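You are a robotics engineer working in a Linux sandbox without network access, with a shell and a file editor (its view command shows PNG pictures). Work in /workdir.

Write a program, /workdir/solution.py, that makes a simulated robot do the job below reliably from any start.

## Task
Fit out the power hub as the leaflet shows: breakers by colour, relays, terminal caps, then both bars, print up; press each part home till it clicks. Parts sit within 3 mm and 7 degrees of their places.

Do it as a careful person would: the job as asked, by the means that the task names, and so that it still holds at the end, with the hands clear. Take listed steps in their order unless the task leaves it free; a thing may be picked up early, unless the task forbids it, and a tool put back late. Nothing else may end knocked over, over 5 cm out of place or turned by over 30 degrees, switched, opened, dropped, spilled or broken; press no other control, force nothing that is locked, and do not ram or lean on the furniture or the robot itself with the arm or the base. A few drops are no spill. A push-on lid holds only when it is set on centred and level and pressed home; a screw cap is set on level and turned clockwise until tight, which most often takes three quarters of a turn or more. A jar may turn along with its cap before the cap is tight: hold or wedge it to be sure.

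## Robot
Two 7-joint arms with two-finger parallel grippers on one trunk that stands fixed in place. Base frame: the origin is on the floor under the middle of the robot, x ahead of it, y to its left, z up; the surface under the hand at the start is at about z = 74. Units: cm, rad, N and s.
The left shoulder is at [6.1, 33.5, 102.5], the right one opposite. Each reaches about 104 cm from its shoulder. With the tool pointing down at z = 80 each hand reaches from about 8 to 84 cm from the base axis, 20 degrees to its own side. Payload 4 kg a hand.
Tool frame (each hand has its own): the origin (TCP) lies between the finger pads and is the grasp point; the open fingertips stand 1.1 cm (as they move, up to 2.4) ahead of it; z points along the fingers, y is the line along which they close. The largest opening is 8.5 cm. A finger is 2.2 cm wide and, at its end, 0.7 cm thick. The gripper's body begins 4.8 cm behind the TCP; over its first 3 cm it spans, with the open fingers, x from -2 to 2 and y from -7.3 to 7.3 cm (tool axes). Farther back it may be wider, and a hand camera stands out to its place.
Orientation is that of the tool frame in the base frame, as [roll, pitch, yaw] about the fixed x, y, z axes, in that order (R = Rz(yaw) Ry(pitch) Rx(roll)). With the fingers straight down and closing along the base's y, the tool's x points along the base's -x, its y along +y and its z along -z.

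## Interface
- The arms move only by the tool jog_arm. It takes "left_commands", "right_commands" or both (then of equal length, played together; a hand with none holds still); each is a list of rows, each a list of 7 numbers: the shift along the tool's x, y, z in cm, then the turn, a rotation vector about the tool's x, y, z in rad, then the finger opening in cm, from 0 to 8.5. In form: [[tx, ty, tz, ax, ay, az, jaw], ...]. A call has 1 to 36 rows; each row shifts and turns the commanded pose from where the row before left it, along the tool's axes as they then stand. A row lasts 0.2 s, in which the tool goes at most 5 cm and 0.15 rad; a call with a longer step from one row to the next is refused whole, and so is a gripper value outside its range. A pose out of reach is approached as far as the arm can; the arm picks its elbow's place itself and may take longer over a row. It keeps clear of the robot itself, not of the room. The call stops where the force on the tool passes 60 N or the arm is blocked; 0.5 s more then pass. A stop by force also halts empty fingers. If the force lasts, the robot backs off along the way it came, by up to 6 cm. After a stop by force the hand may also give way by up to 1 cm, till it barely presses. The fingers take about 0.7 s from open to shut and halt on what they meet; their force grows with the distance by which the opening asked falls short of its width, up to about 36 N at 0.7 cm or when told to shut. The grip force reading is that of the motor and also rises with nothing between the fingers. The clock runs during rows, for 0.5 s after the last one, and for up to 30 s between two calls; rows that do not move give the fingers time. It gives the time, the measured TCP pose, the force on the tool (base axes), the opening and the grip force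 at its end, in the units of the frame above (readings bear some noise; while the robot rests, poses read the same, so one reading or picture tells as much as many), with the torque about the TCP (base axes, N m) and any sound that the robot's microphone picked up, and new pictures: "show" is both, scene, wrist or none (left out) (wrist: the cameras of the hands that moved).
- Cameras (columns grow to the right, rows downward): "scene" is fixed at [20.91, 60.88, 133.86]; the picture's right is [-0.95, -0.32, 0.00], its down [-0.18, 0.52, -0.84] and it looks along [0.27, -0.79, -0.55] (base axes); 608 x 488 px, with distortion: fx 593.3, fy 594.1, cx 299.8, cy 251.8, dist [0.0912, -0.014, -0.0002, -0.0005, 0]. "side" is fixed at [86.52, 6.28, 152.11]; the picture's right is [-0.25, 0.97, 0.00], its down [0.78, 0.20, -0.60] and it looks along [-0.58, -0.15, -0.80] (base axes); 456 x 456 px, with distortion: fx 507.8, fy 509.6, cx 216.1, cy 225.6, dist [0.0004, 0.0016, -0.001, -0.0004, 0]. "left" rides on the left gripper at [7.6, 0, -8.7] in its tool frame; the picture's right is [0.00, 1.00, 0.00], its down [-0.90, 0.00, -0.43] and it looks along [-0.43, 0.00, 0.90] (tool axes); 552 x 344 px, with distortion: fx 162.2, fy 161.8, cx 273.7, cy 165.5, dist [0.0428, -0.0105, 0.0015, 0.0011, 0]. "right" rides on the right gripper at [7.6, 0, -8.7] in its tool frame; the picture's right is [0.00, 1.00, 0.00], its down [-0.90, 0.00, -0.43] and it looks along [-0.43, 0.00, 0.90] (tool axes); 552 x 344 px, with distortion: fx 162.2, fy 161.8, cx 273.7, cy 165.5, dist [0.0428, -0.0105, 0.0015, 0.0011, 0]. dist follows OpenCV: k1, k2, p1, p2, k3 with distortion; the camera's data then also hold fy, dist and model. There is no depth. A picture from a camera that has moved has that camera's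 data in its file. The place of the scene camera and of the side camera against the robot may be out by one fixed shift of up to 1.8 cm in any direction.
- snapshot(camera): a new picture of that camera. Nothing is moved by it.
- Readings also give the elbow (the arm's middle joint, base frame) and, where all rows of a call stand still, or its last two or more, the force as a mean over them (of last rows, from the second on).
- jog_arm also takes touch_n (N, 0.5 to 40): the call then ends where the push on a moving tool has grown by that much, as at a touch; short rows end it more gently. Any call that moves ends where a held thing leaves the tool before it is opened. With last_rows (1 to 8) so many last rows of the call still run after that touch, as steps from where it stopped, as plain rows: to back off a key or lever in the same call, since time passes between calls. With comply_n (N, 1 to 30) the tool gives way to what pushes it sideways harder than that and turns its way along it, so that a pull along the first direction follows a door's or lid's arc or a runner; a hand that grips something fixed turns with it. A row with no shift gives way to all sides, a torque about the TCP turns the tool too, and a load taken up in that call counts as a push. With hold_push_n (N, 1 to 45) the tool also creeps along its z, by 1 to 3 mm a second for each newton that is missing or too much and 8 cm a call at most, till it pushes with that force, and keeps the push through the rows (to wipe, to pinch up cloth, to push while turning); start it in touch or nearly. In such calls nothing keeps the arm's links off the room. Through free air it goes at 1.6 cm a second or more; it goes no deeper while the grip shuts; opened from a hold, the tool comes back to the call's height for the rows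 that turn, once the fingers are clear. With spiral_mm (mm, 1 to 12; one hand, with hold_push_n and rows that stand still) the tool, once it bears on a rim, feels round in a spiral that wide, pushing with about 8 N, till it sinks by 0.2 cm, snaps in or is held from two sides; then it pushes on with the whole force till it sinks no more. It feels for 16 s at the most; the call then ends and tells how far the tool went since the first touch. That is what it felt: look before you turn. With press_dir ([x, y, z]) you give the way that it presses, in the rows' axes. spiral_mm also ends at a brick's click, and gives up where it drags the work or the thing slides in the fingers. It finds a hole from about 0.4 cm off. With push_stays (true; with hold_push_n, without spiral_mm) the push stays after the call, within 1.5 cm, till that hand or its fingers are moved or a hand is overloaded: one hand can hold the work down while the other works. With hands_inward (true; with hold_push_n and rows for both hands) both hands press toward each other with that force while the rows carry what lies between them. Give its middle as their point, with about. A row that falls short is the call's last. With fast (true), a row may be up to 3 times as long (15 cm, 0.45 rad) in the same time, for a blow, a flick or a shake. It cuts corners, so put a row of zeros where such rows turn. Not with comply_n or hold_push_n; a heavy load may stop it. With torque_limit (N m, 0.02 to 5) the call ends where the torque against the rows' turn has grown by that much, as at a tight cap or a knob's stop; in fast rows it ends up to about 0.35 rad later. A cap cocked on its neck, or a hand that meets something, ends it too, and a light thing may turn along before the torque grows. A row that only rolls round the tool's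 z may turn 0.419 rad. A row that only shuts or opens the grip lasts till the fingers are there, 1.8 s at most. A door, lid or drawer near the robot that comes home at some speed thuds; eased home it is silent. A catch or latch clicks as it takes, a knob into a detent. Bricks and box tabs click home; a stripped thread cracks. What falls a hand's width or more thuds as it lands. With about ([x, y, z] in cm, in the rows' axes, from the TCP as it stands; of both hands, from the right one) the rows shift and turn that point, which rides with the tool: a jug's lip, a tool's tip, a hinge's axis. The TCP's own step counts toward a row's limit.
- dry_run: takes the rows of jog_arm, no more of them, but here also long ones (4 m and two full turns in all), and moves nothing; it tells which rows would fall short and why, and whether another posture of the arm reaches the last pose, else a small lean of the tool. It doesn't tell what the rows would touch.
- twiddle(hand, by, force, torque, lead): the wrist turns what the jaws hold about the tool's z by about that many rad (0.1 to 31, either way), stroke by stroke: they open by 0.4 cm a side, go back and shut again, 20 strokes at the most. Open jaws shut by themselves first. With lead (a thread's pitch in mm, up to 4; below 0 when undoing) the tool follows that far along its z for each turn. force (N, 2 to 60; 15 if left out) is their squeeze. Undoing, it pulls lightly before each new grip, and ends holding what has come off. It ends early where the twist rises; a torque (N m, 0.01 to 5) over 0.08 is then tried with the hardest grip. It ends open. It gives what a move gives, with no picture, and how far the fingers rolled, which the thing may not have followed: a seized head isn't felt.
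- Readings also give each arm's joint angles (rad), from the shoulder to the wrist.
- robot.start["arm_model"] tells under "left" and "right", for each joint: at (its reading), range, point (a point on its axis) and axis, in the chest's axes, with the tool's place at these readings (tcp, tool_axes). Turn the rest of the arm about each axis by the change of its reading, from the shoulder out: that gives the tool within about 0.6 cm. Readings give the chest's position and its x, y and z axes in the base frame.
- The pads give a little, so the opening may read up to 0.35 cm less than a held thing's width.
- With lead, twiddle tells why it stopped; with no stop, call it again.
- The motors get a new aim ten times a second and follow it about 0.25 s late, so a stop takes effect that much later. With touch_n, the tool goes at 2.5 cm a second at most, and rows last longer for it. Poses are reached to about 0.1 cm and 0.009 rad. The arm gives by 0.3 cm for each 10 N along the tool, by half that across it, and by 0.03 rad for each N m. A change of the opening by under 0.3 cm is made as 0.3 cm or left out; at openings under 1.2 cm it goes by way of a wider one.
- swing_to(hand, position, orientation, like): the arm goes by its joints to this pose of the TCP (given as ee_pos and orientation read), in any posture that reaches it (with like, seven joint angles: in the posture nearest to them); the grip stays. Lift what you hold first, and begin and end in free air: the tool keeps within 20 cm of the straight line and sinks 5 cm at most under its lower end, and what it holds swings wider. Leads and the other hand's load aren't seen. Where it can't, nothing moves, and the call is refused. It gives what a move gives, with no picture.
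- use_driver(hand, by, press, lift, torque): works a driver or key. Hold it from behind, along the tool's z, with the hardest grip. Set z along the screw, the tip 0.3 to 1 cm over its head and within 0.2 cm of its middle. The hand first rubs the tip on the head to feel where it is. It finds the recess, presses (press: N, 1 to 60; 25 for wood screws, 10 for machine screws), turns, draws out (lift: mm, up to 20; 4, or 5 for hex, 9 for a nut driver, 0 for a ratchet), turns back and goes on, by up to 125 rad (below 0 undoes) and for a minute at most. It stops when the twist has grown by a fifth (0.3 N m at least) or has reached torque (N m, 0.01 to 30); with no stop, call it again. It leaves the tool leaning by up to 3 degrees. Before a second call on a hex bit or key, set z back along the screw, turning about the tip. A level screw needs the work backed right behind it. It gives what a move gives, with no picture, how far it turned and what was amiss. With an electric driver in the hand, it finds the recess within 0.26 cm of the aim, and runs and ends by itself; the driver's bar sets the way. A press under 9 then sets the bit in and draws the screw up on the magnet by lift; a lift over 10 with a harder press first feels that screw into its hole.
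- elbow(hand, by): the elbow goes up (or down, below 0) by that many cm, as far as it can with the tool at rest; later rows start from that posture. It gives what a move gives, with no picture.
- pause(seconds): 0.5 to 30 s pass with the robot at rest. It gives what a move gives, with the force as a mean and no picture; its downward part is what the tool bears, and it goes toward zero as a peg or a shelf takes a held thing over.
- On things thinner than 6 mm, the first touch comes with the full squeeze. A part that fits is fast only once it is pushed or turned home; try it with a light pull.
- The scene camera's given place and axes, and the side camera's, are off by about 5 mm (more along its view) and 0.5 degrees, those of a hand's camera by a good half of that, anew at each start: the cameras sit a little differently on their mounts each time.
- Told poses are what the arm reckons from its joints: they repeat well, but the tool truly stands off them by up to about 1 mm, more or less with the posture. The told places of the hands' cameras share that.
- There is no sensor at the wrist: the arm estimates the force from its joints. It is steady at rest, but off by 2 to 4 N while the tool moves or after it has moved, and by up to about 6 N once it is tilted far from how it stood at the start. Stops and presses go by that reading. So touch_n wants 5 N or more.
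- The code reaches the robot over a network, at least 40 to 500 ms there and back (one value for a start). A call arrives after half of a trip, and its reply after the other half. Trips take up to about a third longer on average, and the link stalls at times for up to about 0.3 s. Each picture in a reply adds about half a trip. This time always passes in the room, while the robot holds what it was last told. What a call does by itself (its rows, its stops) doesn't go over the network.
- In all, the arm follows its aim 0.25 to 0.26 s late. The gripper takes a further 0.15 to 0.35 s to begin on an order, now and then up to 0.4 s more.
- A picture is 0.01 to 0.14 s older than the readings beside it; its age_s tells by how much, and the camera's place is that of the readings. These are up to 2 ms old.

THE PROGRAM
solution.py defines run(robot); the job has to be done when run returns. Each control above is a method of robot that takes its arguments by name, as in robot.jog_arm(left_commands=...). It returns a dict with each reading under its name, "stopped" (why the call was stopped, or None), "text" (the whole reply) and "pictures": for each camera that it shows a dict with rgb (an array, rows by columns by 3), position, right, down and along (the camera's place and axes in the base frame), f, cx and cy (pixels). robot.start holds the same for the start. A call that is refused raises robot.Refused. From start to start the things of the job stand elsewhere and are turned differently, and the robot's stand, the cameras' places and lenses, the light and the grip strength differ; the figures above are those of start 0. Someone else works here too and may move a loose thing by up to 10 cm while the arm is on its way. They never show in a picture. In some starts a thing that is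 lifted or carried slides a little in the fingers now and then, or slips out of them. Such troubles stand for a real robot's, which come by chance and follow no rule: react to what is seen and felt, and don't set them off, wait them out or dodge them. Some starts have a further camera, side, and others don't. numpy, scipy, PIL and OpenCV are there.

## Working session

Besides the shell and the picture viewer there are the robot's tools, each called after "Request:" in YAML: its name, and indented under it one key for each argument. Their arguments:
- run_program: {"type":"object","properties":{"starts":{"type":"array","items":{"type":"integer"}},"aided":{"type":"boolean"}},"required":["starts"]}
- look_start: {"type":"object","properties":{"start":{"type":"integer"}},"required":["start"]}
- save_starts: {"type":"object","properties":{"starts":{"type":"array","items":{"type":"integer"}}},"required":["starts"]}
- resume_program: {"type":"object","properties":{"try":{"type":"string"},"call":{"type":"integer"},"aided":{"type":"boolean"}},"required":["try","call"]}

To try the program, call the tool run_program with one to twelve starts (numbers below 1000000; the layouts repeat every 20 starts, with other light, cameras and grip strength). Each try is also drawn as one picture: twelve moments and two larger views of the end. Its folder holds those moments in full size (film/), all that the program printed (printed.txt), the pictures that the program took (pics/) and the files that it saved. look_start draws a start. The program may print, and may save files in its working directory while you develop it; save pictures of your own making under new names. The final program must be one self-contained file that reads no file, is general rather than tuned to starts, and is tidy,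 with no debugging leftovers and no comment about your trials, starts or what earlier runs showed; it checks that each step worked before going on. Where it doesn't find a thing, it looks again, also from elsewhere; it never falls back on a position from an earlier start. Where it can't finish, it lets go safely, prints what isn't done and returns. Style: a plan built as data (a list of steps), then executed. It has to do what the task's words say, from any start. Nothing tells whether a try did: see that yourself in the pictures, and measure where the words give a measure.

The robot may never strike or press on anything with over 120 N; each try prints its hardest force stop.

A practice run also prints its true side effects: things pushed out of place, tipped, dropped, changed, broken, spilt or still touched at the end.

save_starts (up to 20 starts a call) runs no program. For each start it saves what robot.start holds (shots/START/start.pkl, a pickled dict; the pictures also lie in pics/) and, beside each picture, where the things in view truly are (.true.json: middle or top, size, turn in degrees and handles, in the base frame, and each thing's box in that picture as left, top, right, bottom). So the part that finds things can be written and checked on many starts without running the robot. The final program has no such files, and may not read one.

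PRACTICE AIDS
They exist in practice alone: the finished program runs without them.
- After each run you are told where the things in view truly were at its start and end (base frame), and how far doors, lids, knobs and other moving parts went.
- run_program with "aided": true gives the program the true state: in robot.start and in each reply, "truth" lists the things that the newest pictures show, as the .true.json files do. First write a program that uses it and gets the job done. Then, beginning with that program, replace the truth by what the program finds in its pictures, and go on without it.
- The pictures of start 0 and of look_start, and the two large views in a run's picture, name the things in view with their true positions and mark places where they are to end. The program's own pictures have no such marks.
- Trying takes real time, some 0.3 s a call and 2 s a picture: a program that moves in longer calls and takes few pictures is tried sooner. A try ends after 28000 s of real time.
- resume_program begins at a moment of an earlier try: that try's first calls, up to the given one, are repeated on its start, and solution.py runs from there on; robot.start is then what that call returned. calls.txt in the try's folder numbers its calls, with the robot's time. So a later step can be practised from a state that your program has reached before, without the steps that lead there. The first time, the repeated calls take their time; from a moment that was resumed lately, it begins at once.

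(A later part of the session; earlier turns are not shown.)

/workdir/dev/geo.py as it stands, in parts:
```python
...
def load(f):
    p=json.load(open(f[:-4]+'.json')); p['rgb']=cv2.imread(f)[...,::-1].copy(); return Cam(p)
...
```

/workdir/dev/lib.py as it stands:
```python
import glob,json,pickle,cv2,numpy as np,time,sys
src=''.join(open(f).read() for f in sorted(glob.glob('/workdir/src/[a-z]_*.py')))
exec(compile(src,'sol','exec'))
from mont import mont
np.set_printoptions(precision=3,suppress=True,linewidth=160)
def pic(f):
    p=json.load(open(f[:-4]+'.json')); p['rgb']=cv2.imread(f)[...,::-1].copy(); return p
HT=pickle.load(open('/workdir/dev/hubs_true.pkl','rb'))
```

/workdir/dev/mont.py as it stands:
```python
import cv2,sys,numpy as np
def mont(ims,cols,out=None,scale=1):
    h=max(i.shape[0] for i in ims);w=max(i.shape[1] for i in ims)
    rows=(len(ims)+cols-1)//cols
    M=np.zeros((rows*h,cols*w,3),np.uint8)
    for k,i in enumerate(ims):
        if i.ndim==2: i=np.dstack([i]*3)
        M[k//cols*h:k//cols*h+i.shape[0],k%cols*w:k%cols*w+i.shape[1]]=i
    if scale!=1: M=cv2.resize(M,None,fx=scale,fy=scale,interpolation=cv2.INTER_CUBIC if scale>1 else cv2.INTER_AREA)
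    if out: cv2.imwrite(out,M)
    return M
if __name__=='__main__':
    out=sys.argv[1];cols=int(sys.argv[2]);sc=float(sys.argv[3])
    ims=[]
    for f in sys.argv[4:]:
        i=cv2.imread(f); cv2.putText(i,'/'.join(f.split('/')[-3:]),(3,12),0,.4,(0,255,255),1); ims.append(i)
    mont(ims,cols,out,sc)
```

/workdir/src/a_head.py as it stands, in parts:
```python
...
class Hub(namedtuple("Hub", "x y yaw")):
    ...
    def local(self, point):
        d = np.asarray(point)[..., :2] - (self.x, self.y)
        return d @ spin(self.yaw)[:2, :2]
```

View /workdir/v/a.png

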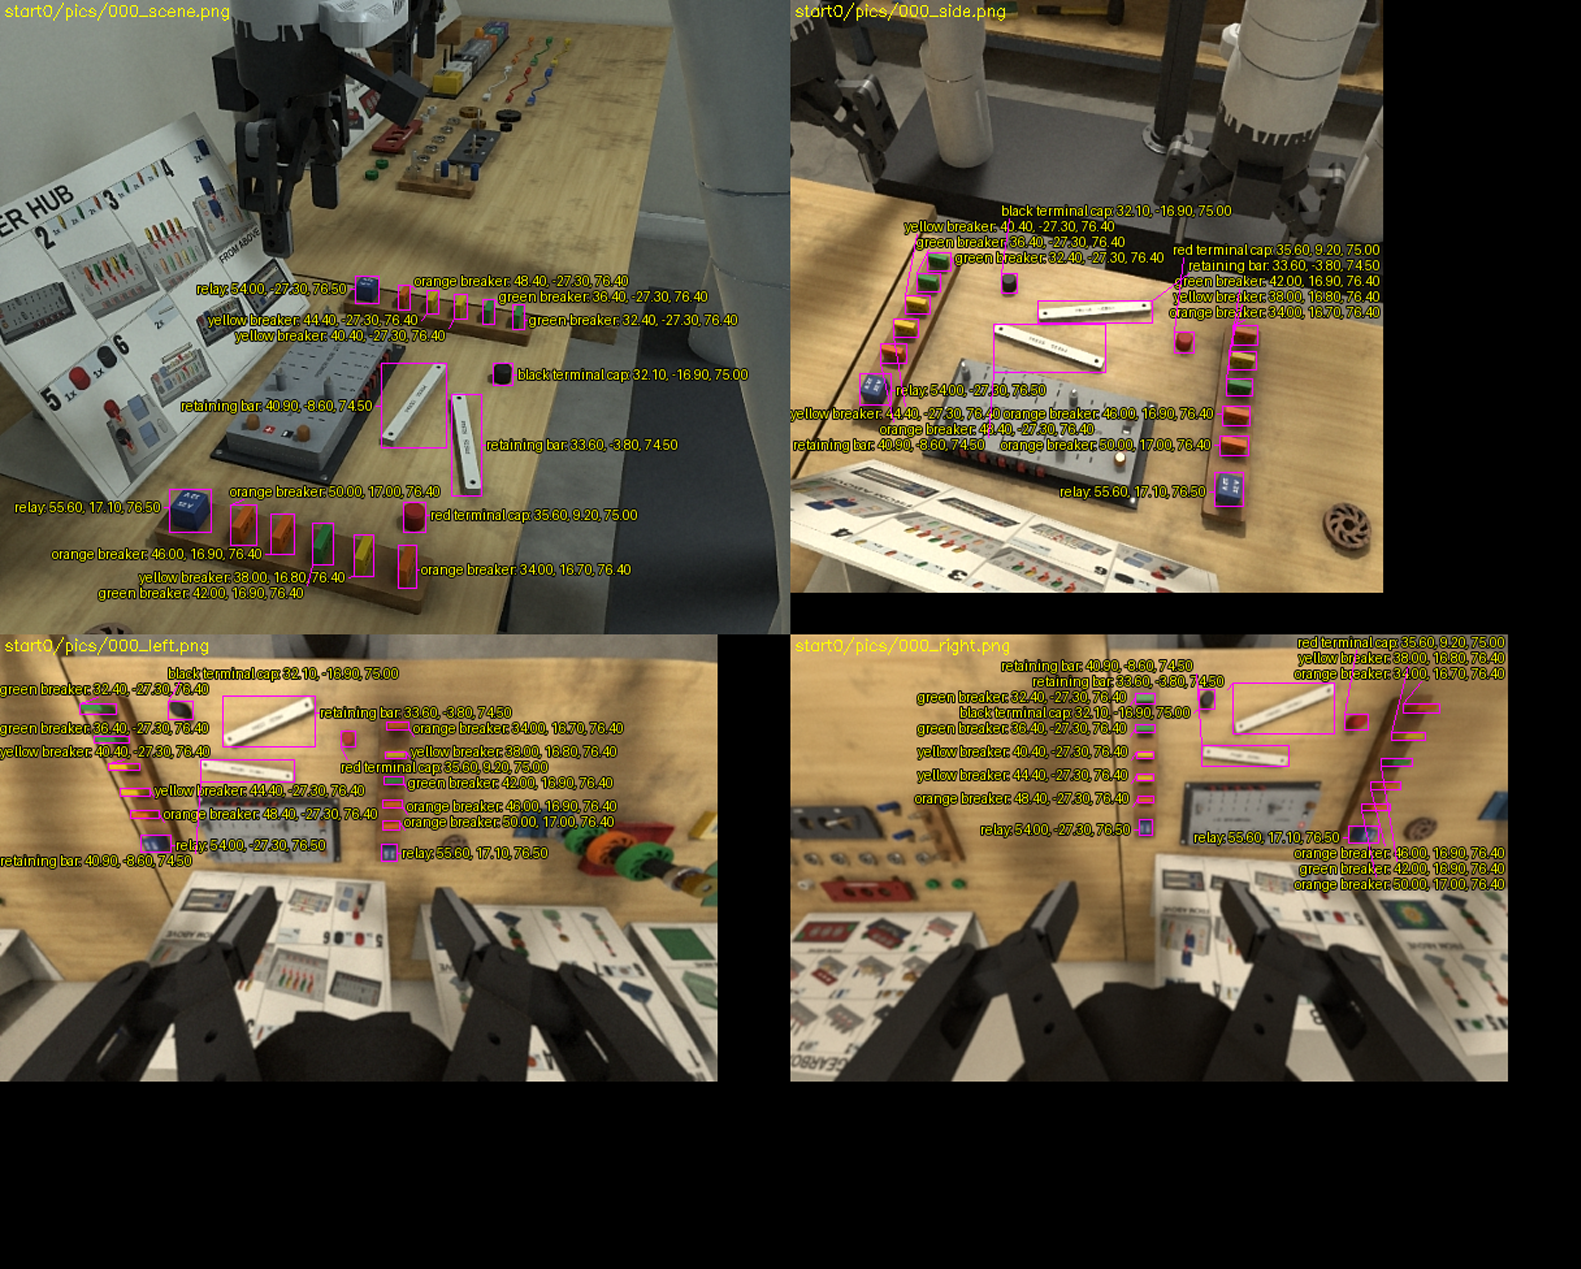

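```bash
cd /workdir; F=($(ls runs/008_start0/pics/*.png | grep -v 000_)); echo ${#F[@]}; python3 dev/mont.py v/a.png 3 1.0 ${F[0]} ${F[1]} ${F[3]} ${F[50]} ${F[51]} ${F[53]} ${F[60]} ${F[61]} ${F[63]} ${F[65]} ${F[66]} ${F[68]} ${F[70]} ${F[71]} ${F[73]}; cat runs/008_start0/printed.txt | head -70 | cut -c1-220
```

```text
81
== orange grip l [50.   17.   79.55] err [ 0.02 -0.04 -0.05] [-0.     0.002 -0.004] F [-0.78, 0.43, 0.7] gap 0.89  
  held ('orange breaker', [49.6, -5.1, 79.7], -90.0, 0) [49.49 -5.04 82.76]
   76.87/3 76.55/1 76.12/2 76.07/6 76.06/9 76.05/14 76.04/19 76.03/24 75.99/28*['heard: snap']
  open l [49.5  -5.   80.84] err [-0.04 -0.3   0.04] [-0.004 -0.002 -0.002] F [-0.47, -2.52, 3.17] gap 1.33  ['heard: pop']
  end ('orange breaker', [49.5, -5.0, 77.8], -90.0, 0)
== green grip l [42.   16.9  79.55] err [-0.04 -0.06 -0.12] [ 0.    -0.002 -0.002] F [-1.03, -0.82, 3.08] gap 0.89  
  held ('green breaker', [49.5, -7.5, 79.7], -90.0, 0) [49.42 -7.5  82.71]
   77.09/7 77.09/11 77.08/17 77.07/21 77.07/26 77.08/30 77.07/34 77.06/39 77.05/43 77.05/47
  open l [49.5 -7.4 81.9] err [ 0.   -0.09 -0.12] [0.001 0.004 0.004] F [-0.87, -0.26, 0.72] gap 1.41  
  end ('green breaker', [49.5, -7.4, 77.8], -91.0, 0)
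== orange grip l [46.   16.9  79.55] err [-0.05 -0.07 -0.19] [-0.002  0.     0.   ] F [-0.5, 0.17, 1.9] gap 0.89  
  held ('orange breaker', [49.6, -9.9, 79.7], -90.0, 0) [49.5  -9.89 82.64]
   76.74/3 76.74/8 75.93/2 75.93/5 75.92/10 75.91/14 75.81/19*['heard: snap']
  open l [49.5  -9.8  80.66] err [-0.12  0.02  0.  ] [0.004 0.002 0.002] F [0.05, -0.52, 1.54] gap 1.41  
  end ('orange breaker', [49.5, -9.8, 77.7], -90.0, 0)
== yellow grip r [ 44.4  -27.3   79.55] err [-0.07 -0.03 -0.08] [ 0.002 -0.     0.004] F [0.45, 0.81, 0.97] gap 0.89  
  held ('yellow breaker', [49.4, -12.2, 79.7], 90.0, 0) [ 49.48 -12.25  82.79]
   76.88/1 76.56/-0 76.11/2 76.07/4 75.95/9*['heard: snap']
  open r [ 49.5 -12.2  80.8] err [-0.05 -0.06 -0.08] [-0.002  0.002  0.004] F [0.61, -0.04, 0.9] gap 1.37  
  end ('yellow breaker', [49.5, -12.2, 77.7], 90.0, 0)
== green grip r [ 36.4  -27.3   79.55] err [-0.07 -0.01 -0.09] [0.002 0.002 0.001] F [1.57, -0.79, 0.93] gap 0.89  
  held ('green breaker', [49.4, -14.6, 79.7], 90.0, 0) [ 49.41 -14.62  82.74]
   76.78/0 76.50/2 76.19/3 76.11/8 76.07/12 76.02/18 76.01/23 75.95/28*['heard: snap']
  open r [ 49.5 -14.6  80.8] err [-0.04  0.2   0.03] [ 0.004 -0.004 -0.002] F [3.48, 3.78, 3.03] gap 1.37  ['heard: pop']
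  end ('green breaker', [49.5, -14.6, 77.8], 90.0, 0)
== yellow grip l [38.   16.8  79.55] err [-0.05 -0.08 -0.25] [ 0.002 -0.004 -0.002] F [-1.02, 0.6, 1.81] gap 0.89  
  held ('yellow breaker', [55.6, -5.0, 79.7], -90.0, 0) [55.46 -5.   82.57]
   76.67/2 76.36/1 76.06/3 76.02/7 76.00/12 75.79/13*['heard: snap']
  open l [55.5  -5.   80.64] err [-0.11 -0.31  0.  ] [ 0.011 -0.002 -0.004] F [0.16, -4.79, 0.45] gap 1.33  ['heard: pop']
  end ('yellow breaker', [55.5, -5.0, 77.8], -90.0, 0)
== orange grip l [34.   16.7  79.55] err [-0.08 -0.04 -0.24] [ 0.004  0.002 -0.002] F [-1.16, 0.64, 1.17] gap 0.89  
  held ('orange breaker', [55.6, -7.5, 79.7], -90.0, 0) [55.52 -7.45 82.58]
   76.66/2 76.66/8 75.74/5*['heard: snap']
  open l [55.5  -7.4  80.59] err [-0.13  0.05  0.  ] [ 0.    -0.002  0.002] F [-2.94, -0.23, 1.78] gap 1.37  
  end ('orange breaker', [55.5, -7.4, 77.7], -90.0, 0)
== green grip r [ 32.4  -27.3   79.55] err [-0.1   0.03 -0.16] [0.002 0.003 0.002] F [1.03, 1.61, 1.54] gap 0.89  
  held ('green breaker', [55.5, -9.8, 79.7], 90.0, 0) [55.42 -9.84 82.66]
   76.68/1 76.37/0 75.98/2 75.94/7 75.84/8*['heard: snap']
  open r [55.5  -9.8  80.69] err [-0.04 -0.03 -0.19] [ 0.001  0.002 -0.004] F [0.36, 0.12, 2.16] gap 1.37  
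  end ('green breaker', [55.5, -9.8, 77.7], 90.0, 0)
== orange grip r [ 48.4  -27.3   79.55] err [-0.07  0.01 -0.26] [-0.     0.002  0.003] F [1.89, 0.83, 1.92] gap 0.89  
  held ('orange breaker', [55.4, -12.2, 79.7], 90.0, 0) [ 55.39 -12.16  82.54]
   76.65/-0 76.33/0 75.93/1 75.73/2*['heard: snap']
  open r [ 55.5  -12.2   80.58] err [-0.03 -0.03  0.02] [ 0.    -0.002 -0.002] F [0.56, -1.39, 0.92] gap 1.37  
  end ('orange breaker', [55.5, -12.2, 77.7], 90.0, 0)
== yellow grip r [ 40.4  -27.3   79.55] err [-0.04 -0.01 -0.22] [-0.002  0.001  0.001] F [1.88, 1.07, 1.11] gap 0.89  
  held ('yellow breaker', [55.5, -14.6, 79.7], 90.0, 0) [ 55.47 -14.6   82.57]
   76.62/1 76.33/1 76.09/4 76.04/9 76.00/13 75.84/15*['heard: snap']
  open r [ 55.5  -14.6   80.69] err [ 0.    0.3  -0.02] [-0.019 -0.002 -0.001] F [0.92, 2.11, 1.37] gap 1.26  
  end ('yellow breaker', [55.5, -14.6, 77.8], 90.0, 0)
== relay grip r [ 54.   -27.3   79.85] err [-0.01  0.05 -0.23] [-0.     0.004  0.003] F [1.56, 0.23, 1.6] gap 2.59  
  held ('relay', [49.5, 0.2, 79.9], 90.0, 0) [49.44  0.24 82.94]
   76.72/3 76.58/4 76.34/10 76.25/14 76.16/17 75.99/18 75.89/23 75.83/28*['heard: snap']
  open r [49.5   0.2  80.98] err [-0.05  0.29  0.  ] [-0.014 -0.007  0.002] F [1.99, 4.31, 0.89] gap 3.03  
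  end ('relay', [49.5, 0.3, 77.9], 90.0, 2)
== relay grip l [55.6  17.1  79.85] err [-0.02 -0.07 -0.34] [-0.     0.004  0.   ] F [-0.36, -0.95, 2.08] gap 2.59  
  held ('relay', [55.5, 0.1, 79.8], -90.0, 0) [55.41  0.17 82.77]
   76.61/5 76.60/9 76.57/15 76.19/13 76.18/17 76.13/21 76.05/25 76.03/29 75.90/32 75.86/37 75.81/40
  open l [55.5   0.2  80.96] err [-0.03  0.37 -0.02] [-0.012 -0.     0.002] F [-0.74, 1.86, 2.09] gap 3.03  
  end ('relay', [55.5, 0.3, 78.0], -90.0, 2)
== red grip l [35.6   9.2  77.05] err [-0.1 -0.1 -0.4] [-0.004  0.003  0.002] F [-0.27, 0.36, 1.24] gap 2.18  
  held ('red terminal cap', [55.5, 4.3, 80.5], -86.0, 0) [55.4   4.3  82.12]
   77.94/2 77.62/2 77.05/2 76.91/4 76.90/9 76.89/14 76.80/18*['heard: snap']
  open l [55.5   4.35 79.85] err [-0.13 -0.01 -0.01] [ 0.002 -0.    -0.   ] F [-1.01, 0.2, 0.69] gap 2.66  
  end ('red terminal cap', [55.5, 4.3, 78.2], -86.0, 0)
== black grip r [ 32.1  -16.9   77.05] err [-0.03 -0.02 -0.22] [0.    0.003 0.002] F [1.87, 1.6, 1.9] gap 2.15  
  held ('black terminal cap', [49.5, 4.4, 80.3], 157.0, 0) [49.42  4.43 82.16]
   78.02/2 77.71/-1 77.12/1 77.09/6 77.08/11 76.98/15*['heard: snap']
  open r [49.5   4.35 80.03] err [-0.07  0.02  0.02] [ 0.     0.003 -0.001] F [0.62, 0.21, 0.5] gap 2.66  
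  end ('black terminal cap', [49.5, 4.3, 78.2], 157.0, 0)
```

View /workdir/v/a.png

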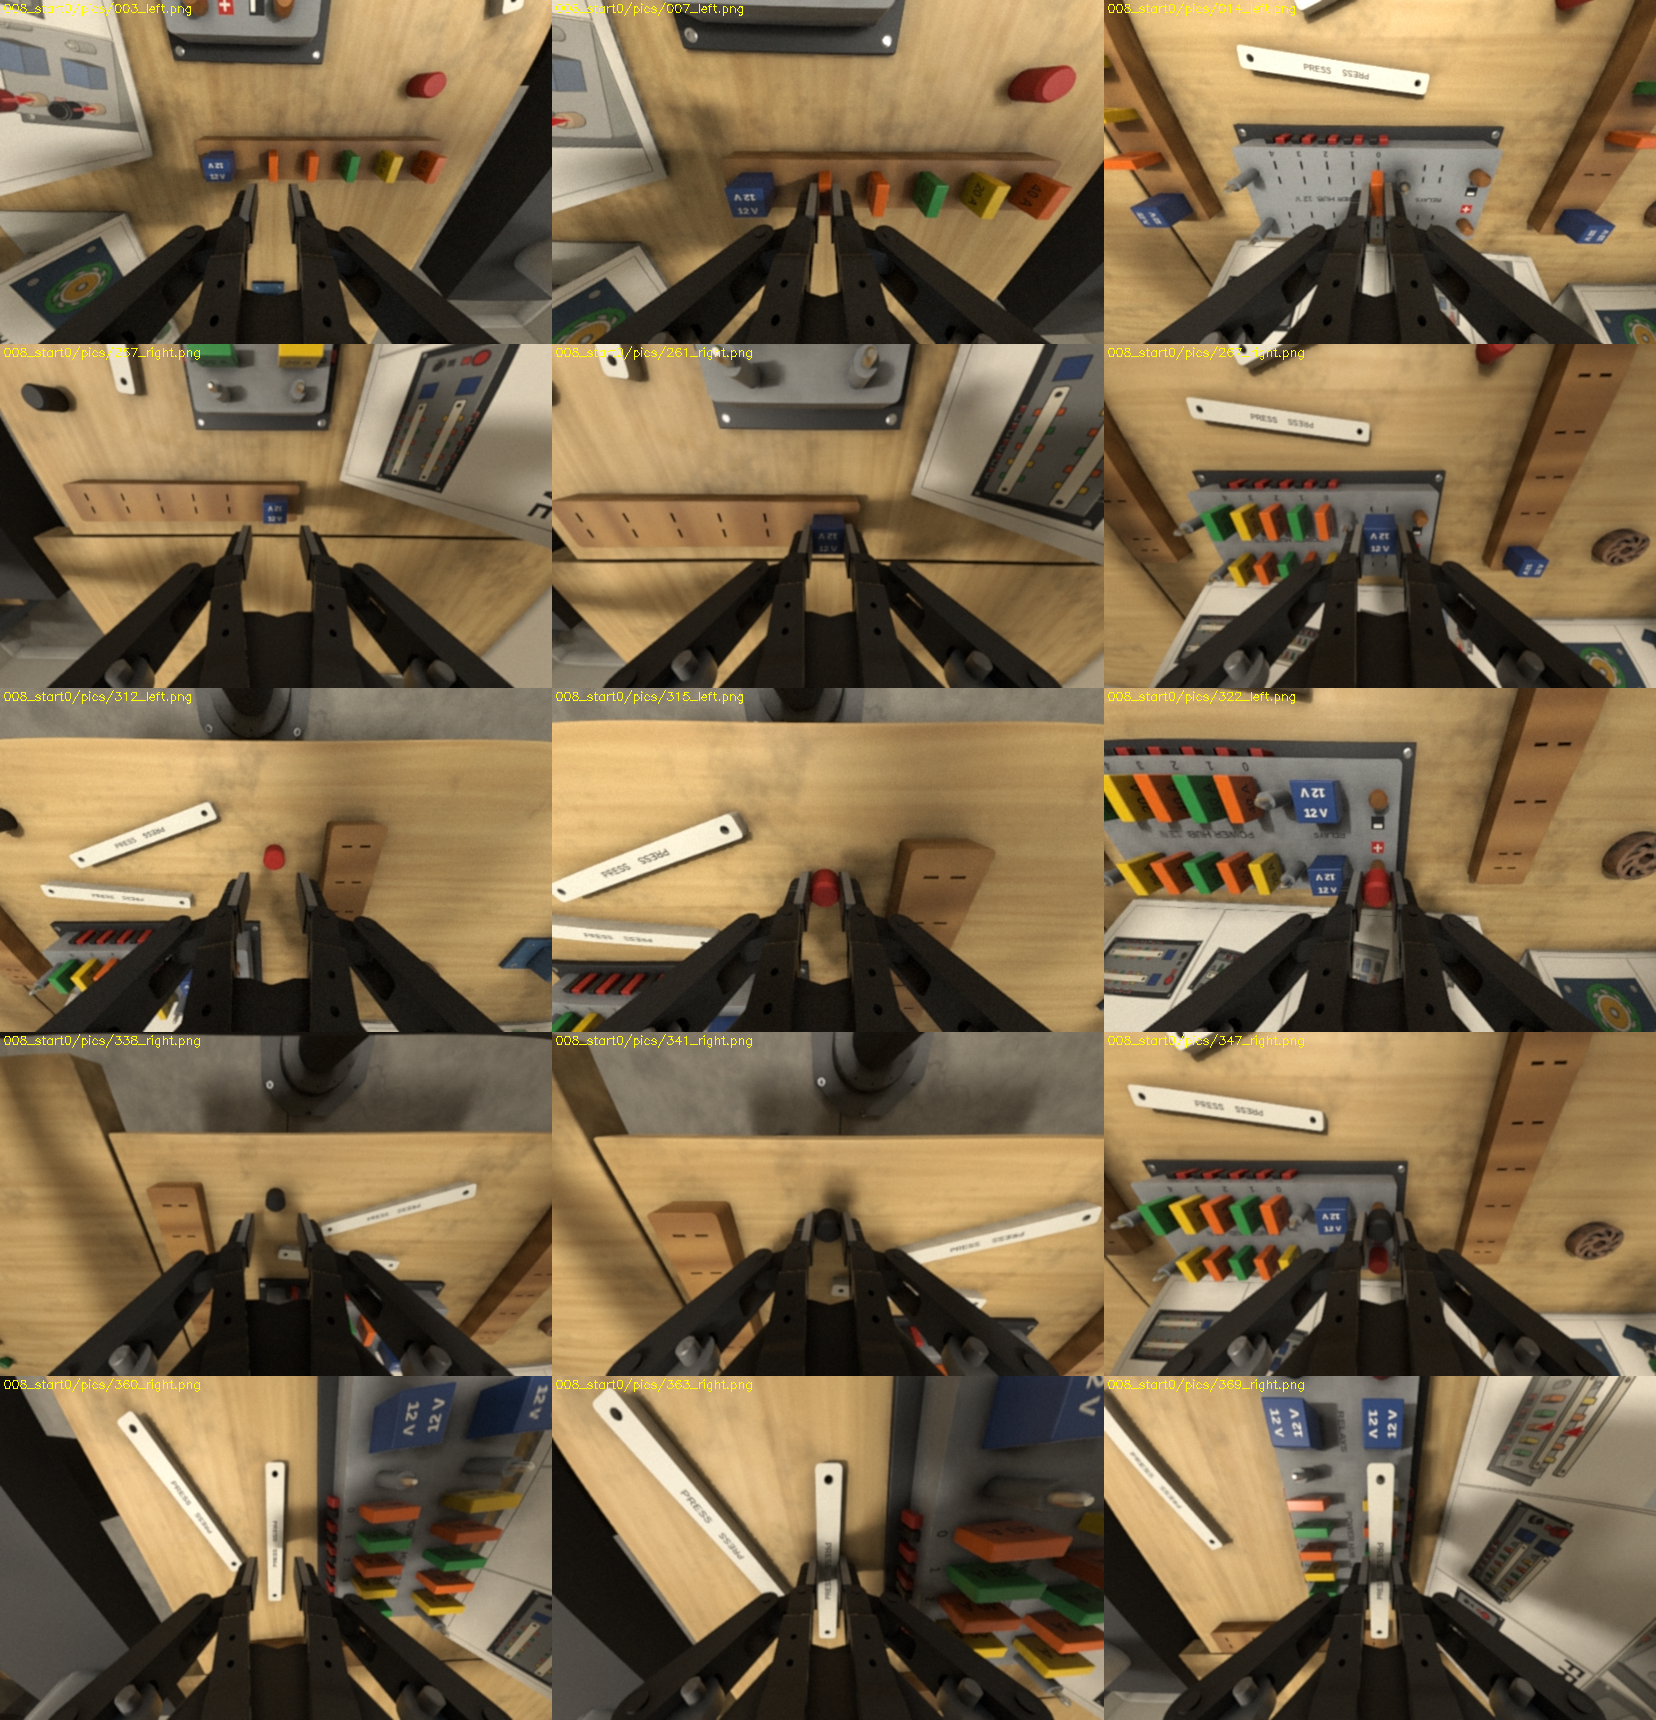

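```bash
cd /workdir/dev; cat > t4.py <<'E'
from lib import *
S=pickle.load(open('../shots/0/start.pkl','rb'))
print([k for k in S]); 
for j in S['arm_model']['left']['joints'] if 'joints' in S['arm_model']['left'] else S['arm_model']['left'].items(): print(j)
for s in range(20):
    S=pickle.load(open(f'../shots/{s}/start.pkl','rb')); P=S['pictures']; hub=Hub(*HT[s],0)
    T={}
    for k in P:
        for t in json.load(open(f'../shots/{s}/pics/000_{k}.true.json'))['things']: T[tuple(t['centre'])]=t
    print(s,S['chest position'],len(T),[(t['name'][:3],*hub.local(t['centre']).round(1).tolist(),t['yaw'] if 'bar' in t['name'] else '') for t in T.values() if 'bar' in t['name'] or 'cap' in t['name']], S['left_ee_pos'],S['right_ee_pos'])
E
python3 t4.py
```

```text
['stopped', 'text', 'clock', 'left_ee_pos', 'left_orientation', 'left_contact_force', 'left_ft_torque', 'left_finger_gap', 'left_gripper_force', 'left_joint angles', 'left_elbow', 'right_ee_pos', 'right_orientation', 'right_contact_force', 'right_ft_torque', 'right_finger_gap', 'right_gripper_force', 'right_joint angles', 'right_elbow', 'chest position', 'chest axes', 'pictures', 'arm_model']
('at', [0.20874, 0.37263, -0.47002, 1.37672, 0.1672, 1.43257, 2.4672])
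('range', [[-3.05433, 3.05433], [-2.19911, 2.19911], [-3.05433, 3.05433], [0.03491, 2.53073], [-3.05433, 3.05433], [-2.04204, 2.04204], [-3.05433, 3.05433]])
('point', [[6.0, 33.0, -12.84], [6.11, 33.53, 0.0], [13.74, 32.56, 19.59], [20.85, 30.48, 39.29], [36.59, 17.09, 36.51], [44.78, 10.53, 35.04], [44.75, 10.53, 18.29]])
('axis', [[0.0, 0.0, -1.0], [0.2072, 0.9783, 0.0], [0.3561, -0.0754, 0.9314], [0.5974, 0.7848, -0.1648], [0.7738, -0.6181, -0.1388], [0.6241, 0.7813, -0.0001], [-0.0008, 0.0005, -1.0]])
('slides', [False, False, False, False, False, False, False])
('tcp', [44.74, 10.53, 4.09])
('tool_axes', [[-1.0, -0.0004, 0.0008], [-0.0004, 1.0, 0.0005], [-0.0008, 0.0005, -1.0]])
0 [0.01, -0.01, 102.49] 16 [('bla', -20.4, -10.9, ''), ('ret', -18.9, 2.2, -70.0), ('red', -16.9, 15.2, ''), ('ret', -11.6, -2.6, -97.0)] [44.74, 10.56, 106.58] [47.21, -26.88, 109.41]
1 [0.02, -0.01, 102.49] 16 [('bla', -22.4, -4.8, ''), ('ret', -17.3, 1.1, -98.0), ('red', -22.9, 2.0, ''), ('ret', -10.3, -0.3, -85.0)] [51.48, 17.37, 103.41] [41.54, -19.66, 110.15]
2 [-0.0, -0.0, 102.48] 16 [('bla', -20.0, -13.5, ''), ('ret', -21.0, 2.2, -62.0), ('red', -16.2, 12.2, ''), ('ret', -11.5, 1.8, -98.0)] [44.73, 10.58, 106.5] [43.0, -33.22, 108.28]
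3 [-0.0, -0.01, 102.48] 16 [('bla', -23.3, -7.5, ''), ('ret', -19.0, -5.5, -94.0), ('red', -15.3, 11.0, ''), ('ret', -11.6, -2.6, -79.0)] [48.01, 25.49, 100.79] [42.46, -17.7, 111.1]
4 [-0.0, 0.0, 102.48] 16 [('bla', -22.8, -14.1, ''), ('ret', -18.8, -0.5, -91.0), ('red', -20.0, 11.9, ''), ('ret', -15.3, 3.8, 89.0)] [50.69, 29.78, 100.95] [44.14, -12.98, 106.12]
5 [0.01, -0.0, 102.48] 16 [('bla', -23.7, -4.6, ''), ('ret', -17.3, -2.3, -87.0), ('red', -22.7, 12.2, ''), ('ret', -11.6, 2.4, -98.0)] [44.31, 12.27, 105.54] [47.85, -32.2, 100.54]
6 [0.01, -0.01, 102.48] 16 [('bla', -21.2, -11.7, ''), ('ret', -16.9, -3.7, -87.0), ('red', -22.8, -6.0, ''), ('ret', -10.5, 1.2, -93.0)] [52.45, 14.18, 103.41] [48.61, -24.43, 105.75]
7 [-0.01, 0.0, 102.48] 16 [('bla', -25.2, -3.3, ''), ('ret', -19.1, -3.8, -106.0), ('red', -22.3, 8.0, ''), ('ret', -13.1, 2.6, -84.0)] [51.7, 16.78, 102.02] [47.12, -27.09, 105.55]
8 [-0.0, -0.0, 102.47] 16 [('bla', -12.8, -13.4, ''), ('ret', -16.6, 1.4, -92.0), ('red', -20.9, 7.0, ''), ('ret', -11.5, -1.0, -86.0)] [52.44, 14.34, 103.18] [47.33, -26.77, 103.66]
9 [0.01, 0.01, 102.48] 16 [('bla', -22.3, 2.7, ''), ('ret', -14.0, -0.5, -110.0), ('red', -17.1, 12.5, ''), ('ret', -8.0, 7.6, -90.0)] [47.47, 26.59, 106.26] [49.27, -23.06, 101.47]
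10 [0.01, -0.01, 102.47] 16 [('bla', -22.9, -15.0, ''), ('ret', -21.2, 3.0, -98.0), ('red', -22.6, 18.4, ''), ('ret', -12.8, -6.8, -81.0)] [43.63, 14.52, 109.76] [50.62, -31.66, 104.18]
11 [0.04, 0.01, 102.49] 16 [('bla', -17.9, -13.3, ''), ('ret', -21.9, 2.2, -91.0), ('red', -13.8, 13.6, ''), ('ret', -12.7, -3.6, -90.0)] [47.0, 27.21, 109.78] [42.56, -17.36, 111.07]
12 [0.01, 0.01, 102.48] 16 [('bla', -10.6, 8.0, ''), ('ret', -21.8, 9.9, -86.0), ('red', -13.6, 15.7, ''), ('ret', -17.4, -4.5, 86.0)] [51.23, 18.22, 103.19] [47.16, -27.09, 107.82]
13 [0.0, -0.0, 102.49] 16 [('bla', -23.7, -20.0, ''), ('ret', -19.6, -3.0, -100.0), ('red', -14.7, 11.9, ''), ('ret', -12.2, -2.3, -105.0)] [44.17, 12.73, 108.32] [53.96, -34.38, 101.66]
14 [0.0, -0.01, 102.47] 16 [('bla', -23.2, -7.0, ''), ('ret', -20.9, 7.5, -108.0), ('red', -11.3, 11.4, ''), ('ret', -13.3, -1.0, -96.0)] [44.49, 11.97, 110.15] [45.35, -29.96, 107.39]
15 [-0.01, -0.0, 102.51] 16 [('bla', -16.0, -14.0, ''), ('ret', -16.8, -0.7, -68.0), ('red', -14.4, 9.8, ''), ('ret', -9.2, 5.6, -80.0)] [46.71, 27.76, 106.85] [43.71, -14.42, 108.11]
16 [-0.01, -0.01, 102.46] 16 [('bla', -24.1, -3.3, ''), ('ret', -19.0, -0.6, -98.0), ('red', -20.4, 12.7, ''), ('ret', -11.4, 5.9, -83.0)] [41.39, 20.11, 110.63] [49.86, -21.53, 101.22]
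17 [0.01, -0.0, 102.48] 16 [('bla', -14.7, -12.4, ''), ('ret', -20.9, -6.2, -97.0), ('red', -12.1, 15.2, ''), ('ret', -11.3, -0.2, -99.0)] [51.68, 16.64, 103.2] [44.96, -30.55, 106.45]
18 [0.01, 0.0, 102.49] 16 [('bla', -21.5, -20.2, ''), ('ret', -21.4, -0.9, 104.0), ('red', -14.7, 9.7, ''), ('ret', -11.2, -3.5, -116.0)] [44.33, 12.1, 108.39] [49.59, -36.35, 107.07]
19 [-0.01, 0.0, 102.51] 16 [('bla', -22.1, -2.5, ''), ('ret', -18.4, 2.8, -89.0), ('red', -23.0, 20.8, ''), ('ret', -13.2, -4.3, -97.0)] [46.7, 27.81, 105.59] [44.41, -12.01, 108.79]
```

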